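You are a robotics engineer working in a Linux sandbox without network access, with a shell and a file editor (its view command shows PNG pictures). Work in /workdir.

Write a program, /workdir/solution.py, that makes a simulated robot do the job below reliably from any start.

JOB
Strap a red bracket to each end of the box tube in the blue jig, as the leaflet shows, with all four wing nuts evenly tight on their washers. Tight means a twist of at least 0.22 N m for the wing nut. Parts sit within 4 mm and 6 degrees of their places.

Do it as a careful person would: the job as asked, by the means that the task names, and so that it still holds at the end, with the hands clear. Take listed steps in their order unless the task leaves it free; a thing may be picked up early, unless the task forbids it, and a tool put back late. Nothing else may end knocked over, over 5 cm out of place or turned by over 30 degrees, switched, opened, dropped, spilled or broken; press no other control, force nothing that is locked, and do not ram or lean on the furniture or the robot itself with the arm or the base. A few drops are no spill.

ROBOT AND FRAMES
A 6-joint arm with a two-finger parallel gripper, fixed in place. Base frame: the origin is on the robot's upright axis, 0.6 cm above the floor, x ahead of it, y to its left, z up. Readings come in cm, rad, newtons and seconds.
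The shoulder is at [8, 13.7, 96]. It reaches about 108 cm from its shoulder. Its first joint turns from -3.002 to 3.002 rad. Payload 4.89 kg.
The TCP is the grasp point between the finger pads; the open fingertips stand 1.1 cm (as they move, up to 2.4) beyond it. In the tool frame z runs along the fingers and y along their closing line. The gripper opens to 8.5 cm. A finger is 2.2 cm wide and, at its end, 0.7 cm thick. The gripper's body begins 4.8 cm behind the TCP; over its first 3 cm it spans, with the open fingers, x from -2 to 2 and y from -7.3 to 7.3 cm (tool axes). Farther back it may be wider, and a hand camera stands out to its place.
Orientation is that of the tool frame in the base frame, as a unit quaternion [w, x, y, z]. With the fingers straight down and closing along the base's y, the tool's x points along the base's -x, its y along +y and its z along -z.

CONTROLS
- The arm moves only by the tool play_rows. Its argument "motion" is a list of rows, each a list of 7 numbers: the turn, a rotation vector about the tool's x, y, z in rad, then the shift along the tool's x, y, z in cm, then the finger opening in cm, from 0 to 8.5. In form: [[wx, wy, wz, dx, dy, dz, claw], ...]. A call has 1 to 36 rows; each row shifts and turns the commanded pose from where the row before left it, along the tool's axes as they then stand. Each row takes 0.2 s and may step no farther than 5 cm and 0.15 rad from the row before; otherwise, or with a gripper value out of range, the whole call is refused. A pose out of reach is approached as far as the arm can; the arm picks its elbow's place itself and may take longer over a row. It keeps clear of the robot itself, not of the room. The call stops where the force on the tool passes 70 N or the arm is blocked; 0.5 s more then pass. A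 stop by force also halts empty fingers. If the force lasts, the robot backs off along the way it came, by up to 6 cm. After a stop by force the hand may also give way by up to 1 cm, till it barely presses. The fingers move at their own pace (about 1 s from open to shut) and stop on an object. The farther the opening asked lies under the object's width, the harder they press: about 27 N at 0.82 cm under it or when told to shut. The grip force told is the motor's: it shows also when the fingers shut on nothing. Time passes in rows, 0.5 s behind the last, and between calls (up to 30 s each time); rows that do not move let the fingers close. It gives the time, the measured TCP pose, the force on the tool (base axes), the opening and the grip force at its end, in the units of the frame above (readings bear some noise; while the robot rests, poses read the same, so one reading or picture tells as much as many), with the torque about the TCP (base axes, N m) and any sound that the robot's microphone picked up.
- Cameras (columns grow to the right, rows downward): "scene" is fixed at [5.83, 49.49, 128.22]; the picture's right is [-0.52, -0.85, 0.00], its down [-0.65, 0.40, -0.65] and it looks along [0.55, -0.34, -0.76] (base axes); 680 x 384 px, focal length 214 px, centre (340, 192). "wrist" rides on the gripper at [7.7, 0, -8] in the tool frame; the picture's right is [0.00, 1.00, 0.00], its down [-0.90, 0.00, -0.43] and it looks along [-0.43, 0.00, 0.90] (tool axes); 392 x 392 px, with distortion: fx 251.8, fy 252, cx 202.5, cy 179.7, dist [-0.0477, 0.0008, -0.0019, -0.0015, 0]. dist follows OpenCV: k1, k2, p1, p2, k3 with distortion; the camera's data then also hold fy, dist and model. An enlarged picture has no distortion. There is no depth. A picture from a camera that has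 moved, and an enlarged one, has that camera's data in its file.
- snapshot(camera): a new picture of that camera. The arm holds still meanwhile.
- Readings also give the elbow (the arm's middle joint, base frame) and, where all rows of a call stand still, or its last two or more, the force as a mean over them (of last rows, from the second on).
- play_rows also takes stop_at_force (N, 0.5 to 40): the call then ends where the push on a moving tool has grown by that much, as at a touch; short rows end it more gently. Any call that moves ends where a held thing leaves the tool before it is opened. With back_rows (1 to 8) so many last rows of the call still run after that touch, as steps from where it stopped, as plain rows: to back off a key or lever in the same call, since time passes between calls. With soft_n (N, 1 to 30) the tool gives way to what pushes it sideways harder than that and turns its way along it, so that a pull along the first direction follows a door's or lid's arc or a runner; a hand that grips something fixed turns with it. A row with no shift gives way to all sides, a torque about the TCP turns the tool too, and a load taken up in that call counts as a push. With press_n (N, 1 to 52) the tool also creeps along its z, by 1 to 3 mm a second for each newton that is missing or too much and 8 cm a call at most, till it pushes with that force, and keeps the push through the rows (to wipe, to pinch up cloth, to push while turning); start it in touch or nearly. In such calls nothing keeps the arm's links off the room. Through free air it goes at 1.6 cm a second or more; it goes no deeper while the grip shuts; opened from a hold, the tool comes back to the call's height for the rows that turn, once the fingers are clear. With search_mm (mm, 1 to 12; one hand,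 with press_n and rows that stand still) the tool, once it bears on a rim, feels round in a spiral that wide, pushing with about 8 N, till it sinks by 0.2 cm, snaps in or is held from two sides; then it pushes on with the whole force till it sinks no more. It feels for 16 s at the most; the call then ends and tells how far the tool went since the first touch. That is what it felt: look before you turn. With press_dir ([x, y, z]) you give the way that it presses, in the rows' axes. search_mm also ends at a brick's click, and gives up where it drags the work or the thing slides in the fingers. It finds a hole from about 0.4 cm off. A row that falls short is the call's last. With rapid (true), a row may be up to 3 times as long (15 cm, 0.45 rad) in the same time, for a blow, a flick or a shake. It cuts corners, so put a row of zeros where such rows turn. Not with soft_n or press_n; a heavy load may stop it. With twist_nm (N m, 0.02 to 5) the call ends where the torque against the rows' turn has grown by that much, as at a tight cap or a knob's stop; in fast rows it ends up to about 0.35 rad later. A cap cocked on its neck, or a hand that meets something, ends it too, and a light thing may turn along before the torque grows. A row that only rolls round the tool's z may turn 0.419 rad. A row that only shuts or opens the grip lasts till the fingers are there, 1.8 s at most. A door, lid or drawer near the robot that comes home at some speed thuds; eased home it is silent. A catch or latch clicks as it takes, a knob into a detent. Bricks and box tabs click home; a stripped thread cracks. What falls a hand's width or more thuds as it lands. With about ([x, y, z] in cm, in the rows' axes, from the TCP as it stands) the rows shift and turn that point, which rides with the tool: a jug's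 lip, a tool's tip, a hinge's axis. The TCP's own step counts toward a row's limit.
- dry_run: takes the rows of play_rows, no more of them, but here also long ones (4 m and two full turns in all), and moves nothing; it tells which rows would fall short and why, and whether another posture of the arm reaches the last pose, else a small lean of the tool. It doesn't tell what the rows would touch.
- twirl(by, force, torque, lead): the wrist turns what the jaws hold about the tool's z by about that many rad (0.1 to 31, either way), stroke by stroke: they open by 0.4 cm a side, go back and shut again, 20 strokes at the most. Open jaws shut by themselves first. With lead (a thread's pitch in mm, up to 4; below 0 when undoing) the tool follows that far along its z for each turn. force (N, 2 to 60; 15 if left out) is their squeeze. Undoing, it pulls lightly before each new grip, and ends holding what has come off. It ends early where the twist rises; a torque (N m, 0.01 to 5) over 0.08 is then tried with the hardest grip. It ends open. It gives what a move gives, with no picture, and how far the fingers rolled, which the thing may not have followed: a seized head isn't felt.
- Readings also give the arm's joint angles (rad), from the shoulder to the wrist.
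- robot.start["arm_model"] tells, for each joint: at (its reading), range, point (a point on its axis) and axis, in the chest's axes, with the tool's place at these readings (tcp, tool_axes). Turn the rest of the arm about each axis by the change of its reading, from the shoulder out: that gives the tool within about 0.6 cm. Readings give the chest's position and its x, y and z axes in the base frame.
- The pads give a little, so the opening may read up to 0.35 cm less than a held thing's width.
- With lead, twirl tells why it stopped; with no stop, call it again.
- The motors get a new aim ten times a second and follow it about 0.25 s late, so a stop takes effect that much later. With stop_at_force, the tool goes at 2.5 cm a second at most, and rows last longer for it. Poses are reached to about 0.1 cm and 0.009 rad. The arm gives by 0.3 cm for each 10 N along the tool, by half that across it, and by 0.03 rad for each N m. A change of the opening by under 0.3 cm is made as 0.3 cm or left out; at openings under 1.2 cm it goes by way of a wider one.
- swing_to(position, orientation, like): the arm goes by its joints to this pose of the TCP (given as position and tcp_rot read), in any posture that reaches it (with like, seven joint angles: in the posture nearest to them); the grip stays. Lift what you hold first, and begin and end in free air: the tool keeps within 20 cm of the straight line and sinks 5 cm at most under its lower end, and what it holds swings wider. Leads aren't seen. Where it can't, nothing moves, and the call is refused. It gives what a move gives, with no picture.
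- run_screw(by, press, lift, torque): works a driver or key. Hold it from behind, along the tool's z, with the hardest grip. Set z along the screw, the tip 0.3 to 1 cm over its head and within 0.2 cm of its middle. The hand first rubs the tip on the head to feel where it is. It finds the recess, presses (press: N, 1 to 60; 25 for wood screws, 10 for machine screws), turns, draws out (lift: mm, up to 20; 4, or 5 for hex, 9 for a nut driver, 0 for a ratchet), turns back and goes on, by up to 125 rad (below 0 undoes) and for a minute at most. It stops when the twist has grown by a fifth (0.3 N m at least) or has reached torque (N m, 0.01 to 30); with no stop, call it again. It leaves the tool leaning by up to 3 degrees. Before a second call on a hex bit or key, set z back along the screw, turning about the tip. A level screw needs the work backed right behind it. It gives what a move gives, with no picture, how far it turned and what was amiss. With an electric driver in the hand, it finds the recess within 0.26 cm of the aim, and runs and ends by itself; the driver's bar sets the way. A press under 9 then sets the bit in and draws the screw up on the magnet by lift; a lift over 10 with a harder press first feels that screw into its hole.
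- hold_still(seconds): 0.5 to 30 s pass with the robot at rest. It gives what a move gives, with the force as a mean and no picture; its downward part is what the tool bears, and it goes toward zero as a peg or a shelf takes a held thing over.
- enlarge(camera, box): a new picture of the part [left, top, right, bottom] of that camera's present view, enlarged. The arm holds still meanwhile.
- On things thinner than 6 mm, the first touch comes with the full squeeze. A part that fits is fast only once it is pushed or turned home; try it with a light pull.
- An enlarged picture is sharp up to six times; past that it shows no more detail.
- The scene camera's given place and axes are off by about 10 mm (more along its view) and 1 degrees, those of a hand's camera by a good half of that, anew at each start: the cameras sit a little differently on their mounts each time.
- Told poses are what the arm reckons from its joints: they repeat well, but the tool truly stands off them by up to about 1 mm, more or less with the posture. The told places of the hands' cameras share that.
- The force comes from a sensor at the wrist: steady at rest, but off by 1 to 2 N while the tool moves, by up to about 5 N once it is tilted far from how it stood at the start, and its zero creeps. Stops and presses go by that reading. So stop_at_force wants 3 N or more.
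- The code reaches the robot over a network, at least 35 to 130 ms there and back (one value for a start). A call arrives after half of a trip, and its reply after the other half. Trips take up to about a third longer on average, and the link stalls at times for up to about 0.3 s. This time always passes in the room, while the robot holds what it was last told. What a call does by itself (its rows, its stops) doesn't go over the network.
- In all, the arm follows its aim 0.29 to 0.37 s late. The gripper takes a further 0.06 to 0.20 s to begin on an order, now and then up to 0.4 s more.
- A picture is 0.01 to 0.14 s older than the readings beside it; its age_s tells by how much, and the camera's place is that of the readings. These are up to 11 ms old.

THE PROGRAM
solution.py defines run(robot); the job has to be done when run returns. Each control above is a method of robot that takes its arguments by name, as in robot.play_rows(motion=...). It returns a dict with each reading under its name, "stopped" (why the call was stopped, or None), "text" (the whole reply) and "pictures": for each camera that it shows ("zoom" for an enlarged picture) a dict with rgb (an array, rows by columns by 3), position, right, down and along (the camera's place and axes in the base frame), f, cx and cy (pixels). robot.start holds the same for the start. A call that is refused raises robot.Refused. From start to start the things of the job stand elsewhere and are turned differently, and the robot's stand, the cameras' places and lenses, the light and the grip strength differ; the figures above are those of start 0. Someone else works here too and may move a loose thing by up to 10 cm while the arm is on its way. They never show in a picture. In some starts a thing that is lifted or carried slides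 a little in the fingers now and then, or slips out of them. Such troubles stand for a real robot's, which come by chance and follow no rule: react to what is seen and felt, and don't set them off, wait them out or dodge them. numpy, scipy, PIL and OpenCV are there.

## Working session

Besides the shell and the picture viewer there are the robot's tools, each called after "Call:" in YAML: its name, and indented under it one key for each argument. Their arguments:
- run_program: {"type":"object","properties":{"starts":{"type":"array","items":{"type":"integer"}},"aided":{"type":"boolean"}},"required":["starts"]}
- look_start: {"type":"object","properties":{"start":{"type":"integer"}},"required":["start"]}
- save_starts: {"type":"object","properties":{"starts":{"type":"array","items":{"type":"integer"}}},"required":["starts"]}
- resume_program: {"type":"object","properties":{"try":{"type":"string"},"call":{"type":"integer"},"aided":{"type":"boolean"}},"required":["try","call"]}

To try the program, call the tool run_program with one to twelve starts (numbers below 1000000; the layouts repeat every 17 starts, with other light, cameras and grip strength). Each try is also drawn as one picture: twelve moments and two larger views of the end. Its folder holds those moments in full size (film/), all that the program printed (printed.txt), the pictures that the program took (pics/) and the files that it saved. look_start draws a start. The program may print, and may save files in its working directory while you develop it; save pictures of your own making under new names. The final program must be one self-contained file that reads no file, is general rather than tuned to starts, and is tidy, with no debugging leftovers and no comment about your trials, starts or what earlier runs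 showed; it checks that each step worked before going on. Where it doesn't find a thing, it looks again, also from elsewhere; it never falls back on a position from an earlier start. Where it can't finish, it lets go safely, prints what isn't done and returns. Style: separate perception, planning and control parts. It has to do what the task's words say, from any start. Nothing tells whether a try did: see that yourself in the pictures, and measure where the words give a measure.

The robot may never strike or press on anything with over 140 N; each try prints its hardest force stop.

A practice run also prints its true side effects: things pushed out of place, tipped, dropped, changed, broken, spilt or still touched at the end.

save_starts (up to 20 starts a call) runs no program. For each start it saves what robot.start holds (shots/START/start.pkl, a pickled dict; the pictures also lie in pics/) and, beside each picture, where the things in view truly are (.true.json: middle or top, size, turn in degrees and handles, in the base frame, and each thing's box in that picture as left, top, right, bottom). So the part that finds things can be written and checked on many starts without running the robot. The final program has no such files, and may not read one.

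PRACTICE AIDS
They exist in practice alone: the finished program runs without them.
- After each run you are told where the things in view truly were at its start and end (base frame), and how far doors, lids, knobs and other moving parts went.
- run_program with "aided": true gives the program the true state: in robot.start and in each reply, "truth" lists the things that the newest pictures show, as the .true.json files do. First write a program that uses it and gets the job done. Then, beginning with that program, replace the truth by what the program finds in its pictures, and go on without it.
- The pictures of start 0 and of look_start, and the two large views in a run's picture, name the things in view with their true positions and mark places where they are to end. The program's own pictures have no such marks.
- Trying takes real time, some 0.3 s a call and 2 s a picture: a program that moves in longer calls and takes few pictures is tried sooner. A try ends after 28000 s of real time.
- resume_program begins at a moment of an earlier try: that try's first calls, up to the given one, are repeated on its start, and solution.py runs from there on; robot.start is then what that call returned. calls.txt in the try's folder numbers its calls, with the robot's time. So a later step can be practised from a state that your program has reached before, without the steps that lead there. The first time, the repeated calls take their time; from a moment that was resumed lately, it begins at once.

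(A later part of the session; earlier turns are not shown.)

```bash
cd /workdir; cat src/a_geom.py src/b_shape.py src/c_parts.py
```

```text
import itertools
import math
from dataclasses import dataclass

import cv2
import numpy as np
from scipy import ndimage, optimize
from scipy.spatial import ConvexHull
from scipy.spatial.transform import Rotation

# ======================================================================
# Geometry (cm, rad; a pose is a 4 x 4 matrix)
# ======================================================================

EX, EY, EZ = np.eye(3)
rad = math.radians


def unit(v):
    v = np.asarray(v, float)
    return v / (np.linalg.norm(v, axis=-1, keepdims=True) + 1e-12)


def norm(v):
    return float(np.linalg.norm(v))


def wrap(a, period=2 * math.pi):
    return (a + period / 2) % period - period / 2


def rot(vec):
    return cv2.Rodrigues(np.asarray(vec, float))[0]


def rotvec(R):
    return Rotation.from_matrix(R).as_rotvec()


def pose(R=None, p=(0, 0, 0)):
    T = np.eye(4)
    if R is not None:
        T[:3, :3] = R
    T[:3, 3] = p
    return T


def inv(T):
    return pose(T[:3, :3].T, -T[:3, :3].T @ T[:3, 3])


def apply(T, pts):
    return np.asarray(pts, float) @ T[:3, :3].T + T[:3, 3]


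def shifted(T, d):
    """T moved by d, given in the axes of its parent frame."""
    return pose(T[:3, :3], T[:3, 3] + np.asarray(d, float))


def turned(T, vec, centre=None):
    """T turned by a rotation vector of its parent frame about a point (its own origin if none)."""
    centre = T[:3, 3] if centre is None else np.asarray(centre, float)
    R = rot(vec)
    return pose(R @ T[:3, :3], centre + R @ (T[:3, 3] - centre))


def frame_zx(z, x):
    """The rotation with this z axis and its x axis nearest to x."""
    z = unit(z)
    y = unit(np.cross(z, x))
    return np.column_stack([np.cross(y, z), y, z])


def heading(a):
    return np.array([math.cos(a), math.sin(a), 0.0])


def azimuth(v):
    return math.atan2(v[1], v[0])


def angle_between(a, b):
    return math.acos(float(np.clip(unit(a) @ unit(b), -1, 1)))


def gap(A, B):
    """Distance and angle between two poses."""
    return norm(A[:3, 3] - B[:3, 3]), norm(rotvec(A[:3, :3].T @ B[:3, :3]))


def blend(A, B, s):
    R = A[:3, :3] @ rot(s * rotvec(A[:3, :3].T @ B[:3, :3]))
    return pose(R, (1 - s) * A[:3, 3] + s * B[:3, 3])


def block(xs, ys, zs):
    """Corners of a box with these ranges."""
    return np.array(list(itertools.product(xs, ys, zs)), float)


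def lathe(profile, at=(0, 0), sides=32, phase=0.0):
    """Corners of an upright round or many-sided body with a profile of (radius, z)."""
    a = phase + np.arange(sides) * 2 * math.pi / sides
    return np.array([[at[0] + r * math.cos(t), at[1] + r * math.sin(t), z] for r, z in profile for t in a])


def mirrored(corners, axes):
    """A piece and its mirror images across the named axes."""
    signs = [(1, -1) if name in axes else (1,) for name in "xyz"]
    return [corners * s for s in itertools.product(*signs)]


class Boxes:
    """A set of oriented boxes: middles, axes (as columns) and half sizes."""

    def __init__(self, middle, axes, half):
        self.middle, self.axes, self.half = middle, axes, half

    @staticmethod
    def around(pieces):
        low = np.array([p.min(0) for p in pieces]).reshape(-1, 3)
        high = np.array([p.max(0) for p in pieces]).reshape(-1, 3)
        return Boxes((low + high) / 2, np.tile(np.eye(3), (len(low), 1, 1)), (high - low) / 2)

    @staticmethod
    def join(sets):
        sets = [Boxes.around([]), *sets]
        return Boxes(*(np.concatenate([getattr(s, k) for s in sets]) for k in ("middle", "axes", "half")))

    def __getitem__(self, index):
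        return Boxes(self.middle[index], self.axes[index], self.half[index])

    def at(self, T):
        return Boxes(apply(T, self.middle), T[:3, :3] @ self.axes, self.half)

    def grown(self, by):
        return Boxes(self.middle, self.axes, self.half + by)

    def extent(self):
        return np.einsum("nij,nj->ni", np.abs(self.axes), self.half)

    def tops(self):
        return (self.middle + self.extent())[:, 2]

    def lowest(self):
        return float((self.middle - self.extent())[:, 2].min())

    def distance(self, points):
        """From each point to the nearest box."""
        local = np.einsum("pni,nij->pnj", np.reshape(points, (-1, 1, 3)) - self.middle, self.axes)
        return np.linalg.norm(np.maximum(np.abs(local) - self.half, 0), axis=2).min(1, initial=1e3)

    def gaps(self, other, most=2.0):
        """Each box's least gap to another set by separating axes: negative for an overlap, capped at most."""
        apart = np.abs(self.middle[:, None] - other.middle) - self.extent()[:, None] - other.extent()
        i, j = np.nonzero((apart < most).all(2))
        A, B = self.axes[i], other.axes[j]
        a, b = A.transpose(0, 2, 1), B.transpose(0, 2, 1)
        across = np.cross(a[:, :, None], b[:, None]).reshape(-1, 9, 3) + 1e-7 * a[:, :1]
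        lines = unit(np.concatenate([a, b, across], 1) * 1e3)
        gaps = (np.abs(lines @ (other.middle[j] - self.middle[i])[:, :, None])
                - np.abs(lines @ A) @ self.half[i][:, :, None] - np.abs(lines @ B) @ other.half[j][:, :, None])
        least = np.full(len(self.middle), float(most))
        np.minimum.at(least, i, gaps[..., 0].max(1))
        return least

    def clearance(self, other, most=2.0):
        return float(self.gaps(other, most).min())

    def entry(self, eye, points):
        """Where each ray from eye to a point first enters a box, as a share of its length (inf if never)."""
        start = np.einsum("ni,nij->nj", eye - self.middle, self.axes)
        way = ((points - eye) @ self.axes).transpose(1, 0, 2) + 1e-9
        a, b = (-self.half - start) / way, (self.half - start) / way
        near, far = np.minimum(a, b).max(2), np.maximum(a, b).min(2)
        return np.where((near < far) & (near > 0), near, np.inf).min(1, initial=np.inf)


class Shape:
    """A rigid thing made of convex pieces, with points along its edges for matching to pictures.

    rings are the rims of holes: (middle, normal, radius). step is the spacing of the edge points.
    """

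    def __init__(self, pieces, step, rings=(), boxes=None):
        self.pieces, self.corners, self.step = pieces, np.concatenate(pieces), step
        self.boxes = Boxes.around(pieces) if boxes is None else boxes
        self.middle = (self.corners.min(0) + self.corners.max(0)) / 2
        self.radius = float(np.linalg.norm(self.corners - self.middle, axis=1).max())
        faces, rows = [], []
        for piece in pieces:
            hull = ConvexHull(piece)
            faces.append(np.unique(hull.equations.round(6), axis=0))
            rows += self._edge_points(hull, step)
        for middle, normal, radius in rings:
            R = frame_zx(normal, (1, 0.1, 0.01))
            for a in np.linspace(0, 2 * math.pi, max(10, int(2 * math.pi * radius / step)), endpoint=False):
                rows.append((middle + radius * R @ heading(a), R @ heading(a + math.pi / 2), normal, normal, (1, 1, 0)))
        self.faces = np.concatenate(faces)
        self.first_face = np.cumsum([0] + [len(f) for f in faces[:-1]])
        rows = np.array(rows, float)
        p, n1, n2 = rows[:, 0], rows[:, 2], rows[:, 3]
        seam = (self._inside(p + 0.02 * (n2 - n1)) | self._inside(p + 0.02 * (n1 - n2)))
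        seam &= ~self._inside(p + 0.02 * (n1 + n2)) & (np.abs((n1 * n2).sum(1)) < 0.01)
        rows = rows[~seam & ~self._inside(p)]
        self.points, self.tangents, self.side1, self.side2 = (rows[:, k] for k in range(4))
        self.sharp, self.weight = rows[:, 4, 0] > 0, rows[:, 4, 1]

    @staticmethod
    def _edge_points(hull, step):
        rows = []
        for i, j in ((i, j) for i, near in enumerate(hull.neighbors) for j in near if j > i):
            n1, n2 = hull.equations[i, :3], hull.equations[j, :3]
            if n1 @ n2 < 0.9999:
                a, b = hull.points[np.intersect1d(hull.simplices[i], hull.simplices[j])]
                n = max(1, round(norm(b - a) / step))
                kind = (n1 @ n2 < 0.8, min(1.0, norm(b - a) / step), 0)
                rows += [(a + (k + 0.5) / n * (b - a), unit(b - a), n1, n2, kind) for k in range(n)]
        return rows

    def _inside(self, points):
        depth = points @ self.faces[:, :3].T + self.faces[:, 3]
        return (np.maximum.reduceat(depth, self.first_face, axis=1) < -0.005).any(1)

    def hides(self, eye, points):
        """Which points the thing hides from the eye; both are in its own frame."""
        depth = points @ self.faces[:, :3].T + self.faces[:, 3] + 0.01
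        rate = (eye - points) @ self.faces[:, :3].T + 1e-12
        t = -depth / rate
        enter = np.maximum.reduceat(np.where(rate < 0, t, 0), self.first_face, axis=1)
        leave = np.minimum.reduceat(np.where(rate > 0, t, 1), self.first_face, axis=1)
        return (np.maximum(enter, 0) < np.minimum(leave, 1)).any(1)

    def edges_seen(self, eye):
        """The edge points that show from an eye in the thing's frame, and their weights (outlines count most)."""
        look = eye - self.points
        front1, front2 = (look * self.side1).sum(1) > 0, (look * self.side2).sum(1) > 0
        index = np.nonzero((front1 != front2) | (self.sharp & front1))[0]
        index = index[~self.hides(eye, self.points[index])]
        crease = (front1 & front2)[index] & ((self.side1[index] * self.side2[index]).sum(1) < 0.99)
        return index, self.weight[index] * np.where(crease, 0.5, 1.0)

    def is_outline(self, eye, index):
        look = eye - self.points[index]
        return (look * self.side1[index]).sum(1) * (look * self.side2[index]).sum(1) < 0

    def resting(self, R, xy, floor):
        """The pose with this rotation whose middle is over xy and whose lowest corner is on the floor."""
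        middle = R @ self.middle
        return pose(R, (xy[0] - middle[0], xy[1] - middle[1], floor - (self.corners @ R[2]).min()))


# ======================================================================
# The things of the job
# ======================================================================

PLATE = 0.8             # thickness of the jig's plate; the jig's frame lies on its top, y away from the robot
POCKET_X = 9.3          # the straps' places along the jig
BOLT_X = 4.1            # the bolts' places along a strap, and the holes' along a bracket
BAR = 0.25              # thickness of a strap's bar
BOLT_TOP = 7.35
TUBE_HEIGHT = 6.0
SHEET = 0.3             # thickness of a bracket
WASHER_HEIGHT = 0.2
HUB = 1.69              # width of a wing nut's hub
LEAD = 0.125 / (2 * math.pi)    # how far a nut goes along its bolt for each radian
SLAB = 1.2              # thickness of the boards that hold the washers and the brackets
PEGS = [(x, y) for x in (-3, 3) for y in (2.5, 7.5)]
PEG_SHOULDER = 2.2
BATTENS = (-2.95, 4.55)
BATTEN_TOP = 5.4


def jig_shape():
    def stop(face, back, span, height, order):
        profile = ((face, 0), (back, 0), (back, height), ((face + back) / 2, height), (face, height - 0.4))
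        return np.array([[a, b, z] for b in span for a, z in profile])[:, order]

    across, along = [0, 1, 2], [1, 0, 2]
    return Shape([block((-13.48, 13.48), (-6.79, 6.79), (-PLATE, 0)),
                  *mirrored(stop(POCKET_X + 0.77, POCKET_X + 1.37, (3.2, 5.2), 1.135, across), "xy"),
                  *mirrored(stop(POCKET_X - 0.77, POCKET_X - 1.37, (3.2, 5.2), 1.135, across), "xy"),
                  *mirrored(stop(4.87, 5.47, (POCKET_X - 0.77, POCKET_X + 0.77), 1.135, along), "xy"),
                  *mirrored(stop(2.06, 2.66, (3.8, 6.2), 2.435, along), "xy"),
                  *mirrored(stop(11.06, 11.66, (-1.5, 1.5), 1.635, across), "x"),
                  *mirrored(lathe([(0.63, 0), (0.63, 0.45), (0.55, 0.54)], (4.5, 5.2), 6, math.pi / 2), "xy")], 0.5)


def strap_shape():
    """Its frame is under the middle of the bar, with z along the bolts."""
    bolt = lathe([(0.385, 0.75), (0.385, BOLT_TOP - 0.07), (0.31, BOLT_TOP)], (BOLT_X, 0), 20)
    head = lathe([(0.7, BAR), (0.7, 0.75)], (BOLT_X, 0), 6)
    return Shape([block((-4.7, 4.7), (-0.6, 0.6), (0, BAR)), *mirrored(head, "x"), *mirrored(bolt, "x")], 0.22)


def tube_shape():
    corner = [(11, 1.7 + 0.3 * math.cos(a), TUBE_HEIGHT / 2 - 0.3 + 0.3 * math.sin(a)) for a in np.radians([0, 30, 60, 90])]
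    return Shape([np.concatenate(mirrored(np.array(corner), "xyz"))], 0.4)


def bracket_shape():
    """Its frame is on top, midway between the bolt holes; the hanging flange is at +y."""
    holes = [(middle, normal, 0.475) for s in (1, -1) for middle, normal in (
        ((s * BOLT_X, 0, 0), EZ), ((s * BOLT_X, 0, -SHEET), -EZ),
        ((s * 6.13, 2.15, -2.15), EY), ((s * 6.13, 2.15 - SHEET, -2.15), -EY))]
    return Shape([block((-7.8, 7.8), (-1.65, 2.15), (-SHEET, 0)),
                  block((-7.8, 7.8), (2.15 - SHEET, 2.15), (-3.8, -SHEET))], 0.22, holes)


def washer_shape():
    return Shape([lathe([(1.2, -WASHER_HEIGHT / 2), (1.2, WASHER_HEIGHT / 2)], sides=40)], 0.15,
                 [((0, 0, s * WASHER_HEIGHT / 2), s * EZ, 0.435) for s in (1, -1)])


def nut_shape():
    """Its frame is under the hub, with the wings along x."""
    outline = [(0.75, 0.2), (1.3, 0.39), (1.9, 1.21), (1.85, 1.8), (1.62, 2.03), (1.14, 1.97), (0.72, 0.97)]
    wing = np.array([[x, y, z] for x, z in outline for y in (-0.16, 0.16)])
    return Shape([lathe([(HUB / 2, 0), (HUB / 2, 0.98)]), *mirrored(wing, "x")], 0.13,
                 [((0, 0, 0), -EZ, 0.5), ((0, 0, 0.98), EZ, 0.5)])


def peg_board_shape():
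    slab = block((-6, 6), (-10.5, 10.5), (0, SLAB))
    pegs = [lathe([(r, SLAB), (r, top)], at) for at in PEGS for r, top in ((0.7, PEG_SHOULDER), (0.3, 2.6))]
    return Shape([slab], 0.4, boxes=Boxes.around([slab, *pegs]))


def batten_board_shape():
    slab = block((-6.5, 6.5), (-8.5, 8.5), (0, SLAB))
    battens = [block((x - 1.1, x + 1.1), (-7.2, 7.2), (SLAB, BATTEN_TOP)) for x in BATTENS]
    return Shape([slab], 0.4, boxes=Boxes.around([slab, *battens]))


def leaflet_shape():
    """A leaning sheet on a stand; its frame is on the bench, under the middle of its lower edge."""
    lean, sheet = pose(rot(EX * -0.39)), block((-21, 21), (0, 0.2), (0, 31.8))
    return Shape([apply(lean, sheet)], 0.6, boxes=Boxes.join([
        Boxes.around([sheet]).grown(0.5).at(lean), Boxes.around([block((-21.5, 21.5), (5, 12.5), (0, 12))])]))


JIG = jig_shape()

# What is fixed together with the jig, in its frame: the bench, its two walls, the rack of bars and the next workplace.
BENCH = np.array([[-58.0, -20.0], [34.0, 34.0]])
FIXTURES = Boxes.around([
    block((-58, 150), (-20, 34), (-6, -PLATE)),
    block((-70, -57.5), (-90, 34), (-PLATE, 150)), block((-58, 150), (33.5, 45), (-PLATE, 150)),
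    block((34, 43), (-12.6, 17.9), (-PLATE, 0.7)),
    block((37, 40), (-11.5, 5), (0, 3.8)), block((37.5, 39.5), (-11, 4.5), (0, 19.4)),
    block((36, 41), (6, 17.5), (0, 3.8)), block((36.4, 40.6), (6.5, 17), (0, 17.7)),
    block((45, 150), (-12, 34), (0, 7)), block((54, 150), (18, 34), (0, 30))])


@dataclass
class Pinch:
    """A place for the fingers on a part."""
    middle: tuple
    line: np.ndarray                # the closing line
    width: float
    places: list                    # where on the pads the middle may be
    cost: float = 0.0
    firm: bool = True               # whether it is exact enough for fitting the part
    second: np.ndarray = None       # from the middle to another contact that the pads must cover
    approach: np.ndarray = None     # the only way that the fingers may point


class Kind:
    """A sort of thing: its shape, the turns that leave it looking the same, and how it lies and is pinched.

    cell is the grain (cm) of a search for it, and sure the score of a fit that can be trusted.
    rests are (rotation, cost of using it as a halt on the way, or None).
    perch is the height above the bench at which it is kept on its board, if any.
    tint is its colour against the bench's, as mean and spread of brightness, redness and yellowness.
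    """

    def __init__(self, name, shape, cell, sure, twins=(), rests=((np.eye(3), 0),), pinches=(), perch=None, tint=None):
        self.name, self.shape, self.cell, self.sure = name, shape, cell, sure
        self.rests, self.pinches, self.perch, self.tint = rests, pinches, perch, tint
        self.twins = [pose(rot(turn)) for turn in ((0, 0, 0), *twins)]
        self.round = len(twins) > 8

    def lying(self, rests=None):
        """Its rests, or the given ones, at all headings that look different, as finely as a search needs them."""
        rests = [R for R, _ in self.rests] if rests is None else rests
        count, rotations = int(math.pi * self.shape.radius / self.cell), []
        for k, R in enumerate(rests):
            alike = [sum(R[2] @ twin[:3, :3] @ other[2] > 0.999 for twin in self.twins) for other in rests[:k + 1]]
            if not any(alike[:-1]):
                turns = np.linspace(0, 2 * math.pi / alike[-1], max(1, count // alike[-1]), endpoint=False)
                rotations += [rot(EZ * turn) @ R for turn in turns]
        return rotations

    def tumbled(self):
        """Rotations with any side up, for a thing that leans on something."""
        ups = [heading(2.4 * k) * math.sqrt(1 - z * z) + z * EZ for k, z in enumerate(np.linspace(-0.99, 0.99, 110))]
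        turns = np.array(self.twins)[:, :3, :3]
        return self.lying([frame_zx(up, EX).T for up in ups if np.argmax(turns @ up @ (0.3, 0.5, 0.8)) == 0])

    def miss(self, A, B):
        """Distance and angle between two poses of such a thing."""
        shift = norm(apply(A, self.shape.middle) - apply(B, self.shape.middle))
        if self.round:
            return shift, abs(wrap(angle_between(A[:3, 2], B[:3, 2]), math.pi))
        return shift, min(gap(A @ twin, B)[1] for twin in self.twins)


def pad_places(*places):
    """Places on a pad as (sideways, depth behind the fingertip), with their mirror images."""
    return sorted({(side * x, depth) for x, depth in places for side in (1, -1)})


HALF_TURN = EZ * math.pi
WOOD = ((0.0, 0.28, 0.17), (1.5, 0.13, 0.17))
ON_BOLT = pad_places((0, 0.4), (0, 1.0), (0.6, 0.3), (0.75, 0.3))
ON_WING = pad_places((0, 0.25), (0, 0.5), (0, 1.0), (0.6, 0.14), (0.85, 0.14), (0.7, 0.3), (0.6, 0.6))
ON_RIM = pad_places((0, 0.06), (0, 0.25), (0, 0.42))

STRAP = Kind("strap", strap_shape(), 0.3, 0.42, [HALF_TURN],
             [(rot(EX * rad(92)), 0), (rot(EX * rad(-92)), 0), (np.eye(3), 1.5)],
             [Pinch((s * BOLT_X, 0, z), EX, 0.78, ON_BOLT, 0.1 * abs(z - 4)) for s in (1, -1) for z in (2.8, 4.4, 6.0)]
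             + [Pinch((s * BOLT_X, 0, 6.0), EY, 0.78, [(0, 1.0)], 0.3) for s in (1, -1)]
             + [Pinch((0, 0, BAR / 2), EZ, BAR, [(0, 0.45)], firm=False)],
             tint=((-0.55, 0.1, -0.04), (0.35, 0.1, 0.15)))
TUBE = Kind("tube", tube_shape(), 0.5, 0.52, np.eye(3) * math.pi,
            [(rot(EX * k * math.pi / 2), 0) for k in range(4)],
            [Pinch((0, 0, z), EY, 4.0, [(0, 1.5)], 0.1 * (z == 0)) for z in (-1.2, 0, 1.2)]
            + [Pinch((0, y, 0), EZ, 6.0, [(0, 1.2)], 0.3, False) for y in (-0.6, 0.6)],
            tint=((-0.8, 0.11, -0.13), (0.4, 0.1, 0.12)))
BRACKET = Kind("bracket", bracket_shape(), 0.4, 0.55, [],
               [(rot(EX * math.pi), 0), (rot(EX * -math.pi / 2), 0), (rot(EX * math.pi / 4), None)],
               [Pinch((s * 3.5, 0.25, -0.15), EY, 3.8, [(0, 1.4)]) for s in (1, -1)],
               perch=BATTEN_TOP + SHEET - 3.8, tint=((-0.3, 0.7, 0.05), (1.0, 0.2, 0.4)))
WASHER = Kind("washer", washer_shape(), 0.15, 0.6,
              [rotvec(rot(EZ * k * math.pi / 6) @ rot(EX * flip)) for k in range(12) for flip in (0, math.pi)][1:],
              pinches=[Pinch((0, 0, 0), heading(k * math.pi / 6), 2.4, ON_RIM) for k in range(6)], perch=PEG_SHOULDER)
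NUT = Kind("wing nut", nut_shape(), 0.2, 0.5, [HALF_TURN],
           [(np.eye(3), 0), (rot(EX * rad(123)), 0), (rot(EX * rad(-123)), 0), (rot(EX * math.pi), None)]
           + [(rot(EY * roll) @ rot(EX * side * math.pi / 2), 0.3) for roll in (0.33, -0.33) for side in (1, -1)],
           [Pinch((0, 0, 0.55), EY, HUB, [(0, 0.25)], approach=-EZ),
            Pinch((0, 0, 0.5), EY, HUB, pad_places((0, 0.3), (0.5, 0.3)), 0.3, False),
            Pinch((0, 0, 1.35), EX, 3.8, ON_WING, firm=False),
            Pinch((0, 0, 1.0), EZ, 2.0, pad_places((0, 0.7), (0, 0.4)), 1.0, False)]
           + [Pinch(1.35 * EZ - apart / 2, heading(skew), 3.7, ON_WING, 0.2, False, apart)
              for skew in (0.33, -0.33) for s in (1, -1) for apart in [s * 1.23 * heading(skew + math.pi / 2)]])
PEG_BOARD = Kind("peg board", peg_board_shape(), 0.5, 0.45, tint=WOOD)
BATTEN_BOARD = Kind("batten board", batten_board_shape(), 0.5, 0.45, tint=WOOD)
LEAFLET = Kind("leaflet", leaflet_shape(), 0.8, 0.45)


STOCK = {BRACKET: 2, TUBE: 1, PEG_BOARD: 1, BATTEN_BOARD: 1, STRAP: 2, WASHER: 4, NUT: 4}


class Thing:
    def __init__(self, kind, T):
        self.kind, self.shape, self.pose = kind, kind.shape, T
        self.fitted = False     # whether it has its place in the assembly
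        self.misses = []        # the tool poses of grasps that came to nothing

    @property
    def middle(self):
        return apply(self.pose, self.shape.middle)

    @property
    def boxes(self):
        return self.shape.boxes.at(self.pose)


class World:
    """What is known of the workplace."""

    # Until the bench has been surveyed, parts may lie anywhere on it and the leaflet anywhere along its back.
    UNSURVEYED = Boxes.around([block((-58, 34), (-20, 34), (-PLATE, 6)), block((-40, 34), (17, 34), (0, 14)),
                               block((-40, 34), (23, 34), (0, 31))])

    def __init__(self, jig):
        self.jig, self.things, self.surveyed = jig, [], False

    @property
    def bench(self):
        return self.jig[2, 3] - PLATE

    def all(self, kind):
        return [thing for thing in self.things if thing.kind is kind]

    def missing(self):
        return [kind for kind, count in STOCK.items() if len(self.all(kind)) < count]

    def obstacles(self, *but):
        """All solid things as boxes; the bench comes first."""
        return Boxes.join([FIXTURES.at(self.jig), JIG.boxes.at(self.jig)]
                          + [thing.boxes for thing in self.things if thing not in but])

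    def drawn(self, *but):
        """The shapes whose edges are expected in pictures, with their poses."""
        return [(JIG, self.jig)] + [(thing.shape, thing.pose) for thing in self.things if thing not in but]

    def on_bench(self, points, border=0.0):
        local = apply(inv(self.jig), points)[..., :2]
        return ((local > BENCH[0] + border) & (local < BENCH[1] - border)).all(-1)

    def supports(self, point, *but):
        """Which of the obstacles are level, broad enough to bear a thing, and under a point."""
        boxes = self.obstacles(*but)
        upright = np.abs(boxes.axes[:, 2]) > 0.995
        local = np.einsum("ni,nij->nj", point - boxes.middle, boxes.axes)
        return upright.any(1) & (upright | ((boxes.half > 1.8) & (np.abs(local) < boxes.half))).all(1) & (boxes.tops() < point[2])

    def floor(self, point, *but):
        """The height of the bench, plate, board or part under a point."""
        return float(self.obstacles(*but).tops()[self.supports(point, *but)].max(initial=self.bench))

    def has_room(self, kind, T, *but):
        """Whether such a thing could be there without going through another."""
        inner = apply(T, [piece.mean(0) for piece in kind.shape.pieces])
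        twin = any(norm(thing.middle - apply(T, kind.shape.middle)) < 1 for thing in self.all(kind) if thing not in but)
        sunk = self.obstacles(*but).grown(-0.15).distance(np.vstack([apply(T, kind.shape.points[::5]), *[inner] * 8])) == 0
        return not twin and sunk.mean() < 0.15
```

```bash
cd /workdir; cat src/d_fit.py src/e1_detect.py src/e2_jig.py
```

```text
# ======================================================================
# Perception: pictures, and fitting the shapes to their edges
# ======================================================================

class Picture:
    """An undistorted picture with its camera's pose. hand holds the boxes of the fingers that block its view."""

    COLOUR = np.array([[1 / 3, 1 / 3, 1 / 3], [2, -2, 0], [0.7, 0.7, -1.4]], np.float32)

    def __init__(self, shot, correction=np.eye(4)):
        self.rgb = np.asarray(shot["rgb"], np.uint8)
        self.told = pose(frame_zx(shot["along"], shot["right"]), shot["position"])
        self.f, self.centre = shot["f"], np.array([shot["cx"], shot["cy"]]) - 0.5
        self.size = np.array(self.rgb.shape[1::-1])
        self.camera = self.told @ correction
        self.tool, self.hand = None, Boxes.around([])
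        self._slopes, self.tints = {}, {}

    @property
    def eye(self):
        return self.camera[:3, 3]

    def project(self, points):
        local = (points - self.eye) @ self.camera[:3, :3]
        return local[..., :2] / np.maximum(local[..., 2:], 0.1) * self.f + self.centre

    def rays(self, uv):
        flat = (np.asarray(uv, float) - self.centre) / self.f
        return np.concatenate([flat, np.ones_like(flat[..., :1])], -1) @ self.camera[:3, :3].T

    def on_level(self, uv, z):
        way = self.rays(uv)
        return self.eye + way * (z - self.eye[2]) / np.minimum(way[..., 2:], -1e-3)

    def holds(self, uv, border=3):
        return ((uv > border) & (uv < self.size - 1 - border)).all(-1)

    def pixels_per_cm(self, point):
        return self.f / max(1.0, (point - self.eye) @ self.camera[:3, 2])

    def covered(self, boxes):
        """A mask of the pixels that these boxes cover."""
        mask = np.zeros(self.rgb.shape[:2], np.uint8)
        for middle, axes, half in zip(boxes.middle, boxes.axes, boxes.half):
            corners = middle + block(*zip(-half, half)) @ axes.T
            depth = (corners - self.eye) @ self.camera[:3, 2] - 1.5
            cuts = [corners[i] + (corners[j] - corners[i]) * depth[i] / (depth[i] - depth[j])
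                    for i in np.nonzero(depth > 0)[0] for j in np.nonzero(depth <= 0)[0]]
            if depth.max() > 0:
                uv = self.project(np.array([*corners[depth > 0], *cuts]))
                cv2.fillConvexPoly(mask, cv2.convexHull(uv.round().astype(np.int32)), 1)
        return mask > 0

    def slopes(self, blur):
        """The structure tensor (xx, xy, yy) of the colour's slope, relative to the local brightness."""
        blur = 0.8 * 1.5 ** max(0, round(math.log(blur / 0.8, 1.5)))
        if blur not in self._slopes:
            image = cv2.GaussianBlur(self.rgb.astype(np.float32) @ self.COLOUR.T, (0, 0), blur)
            image[..., 1:] /= image[..., :1] + 25
            gain = np.full_like(image, (blur + 0.5) / 8)
            gain[..., 0] /= cv2.blur(image[..., 0], (int(6 * blur) * 2 + 1,) * 2) + 20
            gx, gy = (cv2.Sobel(image, cv2.CV_32F, *d) * gain for d in ((1, 0), (0, 1)))
            self._slopes[blur] = np.stack([(gx * gx).sum(2), (gx * gy).sum(2), (gy * gy).sum(2)], -1)
        return self._slopes[blur]

    def edges(self, shape, T, screens=None):
        """The shape's edge points that show here: indices, weights, pixels and outward normals in the picture."""
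        index, weight = shape.edges_seen(apply(inv(T), self.eye))
        points = apply(T, shape.points[index])
        uv = self.project(points)
        along = unit(self.project(points + 0.01 * shape.tangents[index] @ T[:3, :3].T) - uv)
        normal = along[:, ::-1] * (1, -1)
        outward = self.project(points + 0.01 * (shape.side1 + shape.side2)[index] @ T[:3, :3].T) - uv
        normal[(normal * outward).sum(1) < 0] *= -1
        keep = self.holds(uv)
        for boxes in (self.hand, screens):
            if boxes is not None and keep.any():
                reach = np.linalg.norm(points[keep] - self.eye, axis=1)
                keep[keep] = boxes.entry(self.eye, points[keep]) > 1 - 0.15 / reach
        return index[keep], weight[keep], uv[keep], normal[keep]

    def trace(self, canvas, drawn, value, width):
        """Draws the edges of some (shape, pose) pairs on an image of this picture's size."""
        for shape, T in drawn:
            _, _, marks, normals = self.edges(shape, T)
            half = 0.7 * shape.step * min(self.pixels_per_cm(T[:3, 3]), self.f / 12) * normals[:, ::-1] * (1, -1)
            cv2.polylines(canvas, np.stack([marks - half, marks + half], 1).round().astype(np.int32), False, value, width)


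def sample(image, uv):
    """An image's values at an array of pixels."""
    flat = np.reshape(uv, (-1, 2)).astype(np.float32)
    grid = np.concatenate([flat, np.zeros((1024 - len(flat) % 1024, 2), np.float32)]).reshape(-1, 1024, 2)
    values = cv2.remap(image, grid, None, cv2.INTER_LINEAR, borderMode=cv2.BORDER_REPLICATE)
    return values.reshape(-1, *image.shape[2:])[:len(flat)].reshape(*np.shape(uv)[:-1], *image.shape[2:])


FAINT_EDGE = 0.04


def find_edges(picture, uv, normal, reach, outline=False):
    """Along each normal, the offset (pixels) of the likeliest edge within reach, and how distinct it is.

    On an outline the outermost edge is preferred, since shiny things have streaks inside.
    """
    steps = np.linspace(-1.3, 1.3, 27) * reach
    tensor = sample(picture.slopes(reach / 6), uv[:, None] + steps[:, None] * normal[:, None])
    nx, ny = normal[:, :1], normal[:, 1:]
    across = np.maximum(tensor[..., 0] * nx * nx + 2 * tensor[..., 1] * nx * ny + tensor[..., 2] * ny * ny, 0)
    aligned = (across / (tensor[..., 0] + tensor[..., 2] + 1e-9))[:, 1:-1] ** 2
    slope = np.sqrt(across)
    before, here, after = slope[:, :-2], slope[:, 1:-1], slope[:, 2:]
    distinct = aligned * here ** 2 / (here ** 2 + FAINT_EDGE ** 2) * ((here >= before) & (here > after))
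    beyond = np.maximum.accumulate(np.pad(distinct, ((0, 0), (0, 1)))[:, :0:-1], axis=1)[:, ::-1]
    merit = distinct * here ** 0.2 * (1 - 0.6 * np.reshape(outline, (-1, 1)) * beyond ** 2)
    best = np.argmax(merit * np.exp(-(steps[1:-1] / reach) ** 2), axis=1)
    pick = np.arange(len(uv)), best
    fine = 0.5 * (after[pick] - before[pick]) / np.maximum(2 * here[pick] - before[pick] - after[pick], 1e-9)
    return steps[1:-1][best] + np.clip(fine, -0.5, 0.5) * (steps[1] - steps[0]), distinct[pick]


def edge_gradient(picture, points, normal):
    """Pixels along each normal for a centimetre that its point moves along each base axis."""
    local = (points - picture.eye) @ picture.camera[:3, :3]
    slope = np.column_stack([normal, -(normal * local[:, :2]).sum(1) / local[:, 2]])
    return slope * (picture.f / local[:, 2:]) @ picture.camera[:3, :3].T


FREE = (1, 1, 1, 3, 3, 3)
LEVEL = (1e-4, 1e-4, 1, 3, 3, 3)
FLAT = (1e-4, 1e-4, 1, 3, 3, 1e-3)


NEAR = (0.3, 0.25, 0.2, 0.12, 0.08, 0.06)


def fit(shape, T, pictures, reach=NEAR, slack=FREE, screens=None, about=None):
    """Draws a pose onto the edges in some pictures. Gives the pose and the share of its edges that are there.

    reach lists how far (cm) edges are sought, round by round. slack tells how far the pose may
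    turn about and shift along the base's axes, or those of the frame named about.
    Each picture may slide a little, as the arm's poses are not exact.
    """
    size = 6 + 2 * len(pictures)
    state = np.zeros(size)
    stiffness = np.concatenate([slack, np.full(size - 6, 0.03 if len(pictures) > 1 else 1e-4)]) ** -2.0
    axes, pivot = (np.eye(3), shape.middle) if about is None else (about[:3, :3], apply(inv(T), about[:3, 3]))
    score = 0.0
    for radius in reach if pictures else ():
        middle = apply(T, pivot)
        rows, misses, weights, distincts = [], [], [], []
        for k, picture in enumerate(pictures):
            index, weight, uv, normal = picture.edges(shape, T, screens)
            scale = picture.pixels_per_cm(middle)
            pixels = max(2.0, radius * scale)
            outline = shape.is_outline(apply(inv(T), picture.eye), index)
            miss, distinct = find_edges(picture, uv + scale * state[6 + 2 * k:8 + 2 * k], normal, pixels, outline)
            points = apply(T, shape.points[index])
            slope = edge_gradient(picture, points, normal)
            row = np.zeros((len(index), size))
            row[:, :3], row[:, 3:6] = np.cross(points - middle, slope) @ axes, slope @ axes
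            row[:, 6 + 2 * k:8 + 2 * k] = scale * normal
            rows.append(row / pixels)
            misses.append(miss / pixels)
            weights.append(weight)
            distincts.append(distinct)
        J, miss, weight, distinct = map(np.concatenate, (rows, misses, weights, distincts))
        if weight.sum() < 6:
            return T, 0.0
        step = np.zeros(size)
        for width in (1.0, 0.6, 0.4, 0.3):
            w = 2 * weight * distinct / (1 + ((miss - J @ step) / width) ** 2) ** 2
            step = np.linalg.solve(J.T @ (J * w[:, None]) + np.diag(stiffness), J.T @ (w * miss) - stiffness * state)
        state += step
        T = shifted(turned(T, axes @ step[:3], middle), axes @ step[3:6])
        score = float(weight @ (distinct * np.exp(-((miss - J @ step) / 0.7) ** 2)) / weight.sum())
    return T, score


def log_colour(rgb):
    return np.log(np.asarray(rgb, np.float32) + 12)


def square(centre, radius, count=5):
    ticks = np.linspace(-radius, radius, count)
    return centre + np.array([(x, y, 0) for x in ticks for y in ticks])


def tint_match(picture, kind, world):
    """How well each pixel has the colour of a kind of thing, from 0 to 1; the green bench is the standard."""
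    if kind not in picture.tints:
        tints = log_colour(picture.rgb) @ np.array([[1 / 3, 1, 0], [1 / 3, -1, 1], [1 / 3, 0, -1]], np.float32)
        tints = cv2.GaussianBlur(tints, (0, 0), 1.0)
        pixels = np.stack(np.meshgrid(*map(np.arange, picture.size)), -1)[::6, ::6]
        bare = world.on_bench(picture.on_level(pixels, world.bench))
        bare &= ~picture.covered(Boxes.join([picture.hand, world.obstacles()[1:]]))[::6, ::6]
        bench = tints[::6, ::6][bare | (bare.sum() < 30)]
        bench = np.median(bench[bench[:, 1] <= np.percentile(bench[:, 1], 70)], axis=0)
        mean, spread = np.array(kind.tint, np.float32)
        picture.tints[kind] = (255 * np.exp(-(((tints - bench - mean) / spread) ** 2).sum(2) / 2)).astype(np.uint8)
    return picture.tints[kind].astype(np.float32) / 255


def level_field(picture, spots, kind, world, but):
    """On a level grid, a picture's edge directions (doubled angles) and the kind's colour; and where it sees.

    The edges of known things are damped. spots is a grid twice as fine as the result.
    """
    uv = picture.project(spots)
    tensor = picture.slopes(0.4 * kind.cell * picture.pixels_per_cm(spots.mean((0, 1))))
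    solid = world.obstacles(*but)
    open_view = 1 - picture.covered(Boxes.join([picture.hand, solid[solid.tops() > spots[0, 0, 2] + 1]])).astype(np.float32)
    seen = sample(open_view, uv) * picture.holds(uv)
    picture.trace(open_view, world.drawn(*but), 0.2, 3)
    power = tensor[..., 0] + tensor[..., 2]
    distinct = sample(open_view * power / (power + FAINT_EDGE ** 2), uv) * seen
    xx, xy, yy = np.moveaxis(sample(tensor, uv), -1, 0)
    along_y, along_x = np.gradient(uv, axis=(0, 1))
    du, dv = np.moveaxis(along_x + 1j * along_y, -1, 0)
    doubled = xx * du * du + 2 * xy * du * dv + yy * dv * dv
    doubled *= distinct / (xx * abs(du) ** 2 + 2 * xy * (du * dv.conj()).real + yy * abs(dv) ** 2 + 1e-12)
    tint = seen * (sample(tint_match(picture, kind, world), uv) - 0.4 if kind.tint else 0)
    field = cv2.GaussianBlur(np.stack([doubled.real, doubled.imag, tint, seen], -1).astype(np.float32), (0, 0), 0.8)
    field = cv2.resize(field, None, fx=0.5, fy=0.5, interpolation=cv2.INTER_AREA)
    return field[..., :3].copy(), field[..., 3].copy()


def level_template(kind, T, eye, z, half):
    """How a thing's edges and silhouette fall on such a grid around its middle, seen from the eye; and their weights."""
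    shape, size = kind.shape, 2 * half + 1

    def cells(points):
        rays = apply(T, points) - eye
        return ((eye + rays * (z - eye[2]) / rays[..., 2:]) - apply(T, shape.middle))[..., :2] / kind.cell + half

    index, weight = shape.edges_seen(apply(inv(T), eye))
    spots = cells(shape.points[index])
    tx, ty = unit(cells(shape.points[index] + 0.01 * shape.tangents[index]) - spots).T
    col, row = np.clip(spots.round().astype(int), 0, size - 1).T
    template = np.zeros((size, size, 4), np.float32)
    marks = np.column_stack([ty * ty - tx * tx, -2 * tx * ty, np.zeros_like(tx), np.ones_like(tx)])
    np.add.at(template, (row, col), marks * weight[:, None] / max(weight.sum(), 1))
    if kind.tint:
        body = np.zeros((size, size), np.float32)
        for piece in shape.pieces:
            cv2.fillConvexPoly(body, cv2.convexHull((16 * cells(piece)).astype(np.int32)), 1.0, shift=4)
        ring = cv2.dilate(body, np.ones((5, 5))) - body
        template[..., 2] = body / max(body.sum(), 1) - ring / max(ring.sum(), 1)
    return template[..., :3].copy(), template[..., 3].copy()


def sweep(pictures, kind, rotations, centre, radius, world, but=(), most=4):
    """Tries a kind of thing in these rotations all over a level square; gives the best (score, pose) pairs."""
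    shape, cell, floor = kind.shape, kind.cell, centre[2]
    poses = [shape.resting(R, centre, floor) for R in rotations]
    z = float(np.median([apply(T, shape.middle)[2] for T in poses]))
    half, wide = int(1.3 * shape.radius / cell), math.ceil(radius / cell)
    ticks = (np.arange(4 * (half + wide) + 2) - 0.5) * cell / 2 - (half + wide) * cell
    X, Y = np.meshgrid(centre[0] + ticks, centre[1] + ticks)
    match, seen = np.zeros((2, len(poses), 2 * wide + 1, 2 * wide + 1), np.float32)
    fields = [level_field(picture, np.stack([X, Y, np.full_like(X, z)], -1), kind, world, but) for picture in pictures]
    signs = [field[..., 2] > 0.2 if kind.tint else np.hypot(field[..., 0], field[..., 1]) > 0.3 for field, _ in fields]
    if max((sign[half // 2:-half // 2, half // 2:-half // 2].sum() for sign in signs), default=0) < half:
        return []
    for picture, (field, view) in zip(pictures, fields):
        for k, T in enumerate(poses):
            template, weights = level_template(kind, T, picture.eye, z, half)
            match[k] += cv2.matchTemplate(field, template, cv2.TM_CCORR)
            seen[k] += cv2.matchTemplate(view, weights, cv2.TM_CCORR)
    scores, found = match / (np.maximum(seen, 0.7) + 0.2), []
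    for _ in range(most):
        k, row, col = np.unravel_index(scores.argmax(), scores.shape)
        found.append((float(scores[k, row, col]), shifted(poses[k], np.array([col - wide, row - wide, 0]) * cell)))
        alike = np.einsum("aij,bij->ab", rotations, (poses[k] @ kind.twins)[:, :3, :3]).max(1) > 2.85
        scores[alike | (wide > 20), max(0, row - 4):row + 5, max(0, col - 4):col + 5] = -1
    return found


def upright_jig(T):
    """The jig's pose, level and with its y axis pointing away from the robot."""
    x = T[:3, 0] * np.sign(T[:2, 1] @ T[:2, 3])
    return pose(frame_zx(EZ, x), T[:3, 3])


def blue_patches(picture):
    """Poses in which the jig would fill one of the picture's blue patches; its size tells its distance."""
    colour = cv2.GaussianBlur(log_colour(picture.rgb), (0, 0), 1.2)
    blue = np.minimum(colour[..., 2] - colour[..., 0], 2 * (colour[..., 2] - colour[..., 1]))
    blue = (blue - np.median(blue)) * ~picture.covered(picture.hand)
    poses = []
    for level in (0.12, 0.2, 0.3, 0.42):
        mask = cv2.morphologyEx((blue > level).astype(np.uint8), cv2.MORPH_CLOSE, np.ones((3, 3)))
        for contour in cv2.findContours(mask, cv2.RETR_EXTERNAL, cv2.CHAIN_APPROX_NONE)[0]:
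            rays = picture.rays(contour[:, 0])
            if cv2.contourArea(contour) < 150 or rays[:, 2].max() > -0.2:
                continue
            middle, sides, degrees = cv2.minAreaRect((rays[:, :2] / -rays[:, 2:]).astype(np.float32))
            drop = 27.2 / max(sides)
            if 1.5 < max(sides) / min(sides) < 2.6 and 15 < drop < 100:
                turn = rad(degrees) + (sides[1] > sides[0]) * math.pi / 2
                poses.append(pose(rot(EZ * turn), picture.eye + drop * np.append(middle, -1)))
    return poses


def fit_jig(picture, guesses):
    """The best fit of the jig from rough guesses, with its score."""
    rough = [fit(JIG, T, [picture], (1.5, 1.0, 0.7, 0.5, 0.3, 0.2), LEVEL) for T in guesses]
    return max(rough, key=lambda found: found[1], default=(None, 0.0))


def calibrate(sightings, height=None):
    """From (picture, jig pose) pairs: how the hand's camera really sits against its told pose, and the jig's pose.

    height is that of the jig's plate, if it is known.
    """
    matches = []
    for picture, T in sightings:
        index, _, uv, normal = picture.edges(JIG, T)
        miss, distinct = find_edges(picture, uv, normal, 2.0)
        good = (distinct > 0.4) & (np.abs(miss) < 1)
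        matches.append((picture, JIG.points[index][good], (uv + normal * miss[:, None])[good], normal[good]))
    first = upright_jig(sightings[0][1])

    def unpack(x):
        return pose(rot(x[:3]), x[3:6]), first @ pose(rot(x[6:9]), x[9:])

    def misses(x):
        correction, jig = unpack(x)
        rows = [np.repeat([x[6] / 3e-3, x[7] / 3e-3, 0 if height is None else (jig[2, 3] - height) / 0.02], 100)]
        for picture, points, uv, normal in matches:
            local = apply(inv(picture.told @ correction) @ jig, points)
            rows.append(250 * ((local[:, :2] / local[:, 2:] + (picture.centre - uv) / picture.f) * normal).sum(1))
        return np.concatenate(rows)

    result = optimize.least_squares(misses, np.zeros(12), x_scale="jac", loss="soft_l1", f_scale=0.7)
    correction, jig = unpack(result.x)
    return correction, upright_jig(jig), float(np.sqrt(np.mean(result.fun ** 2)))
```

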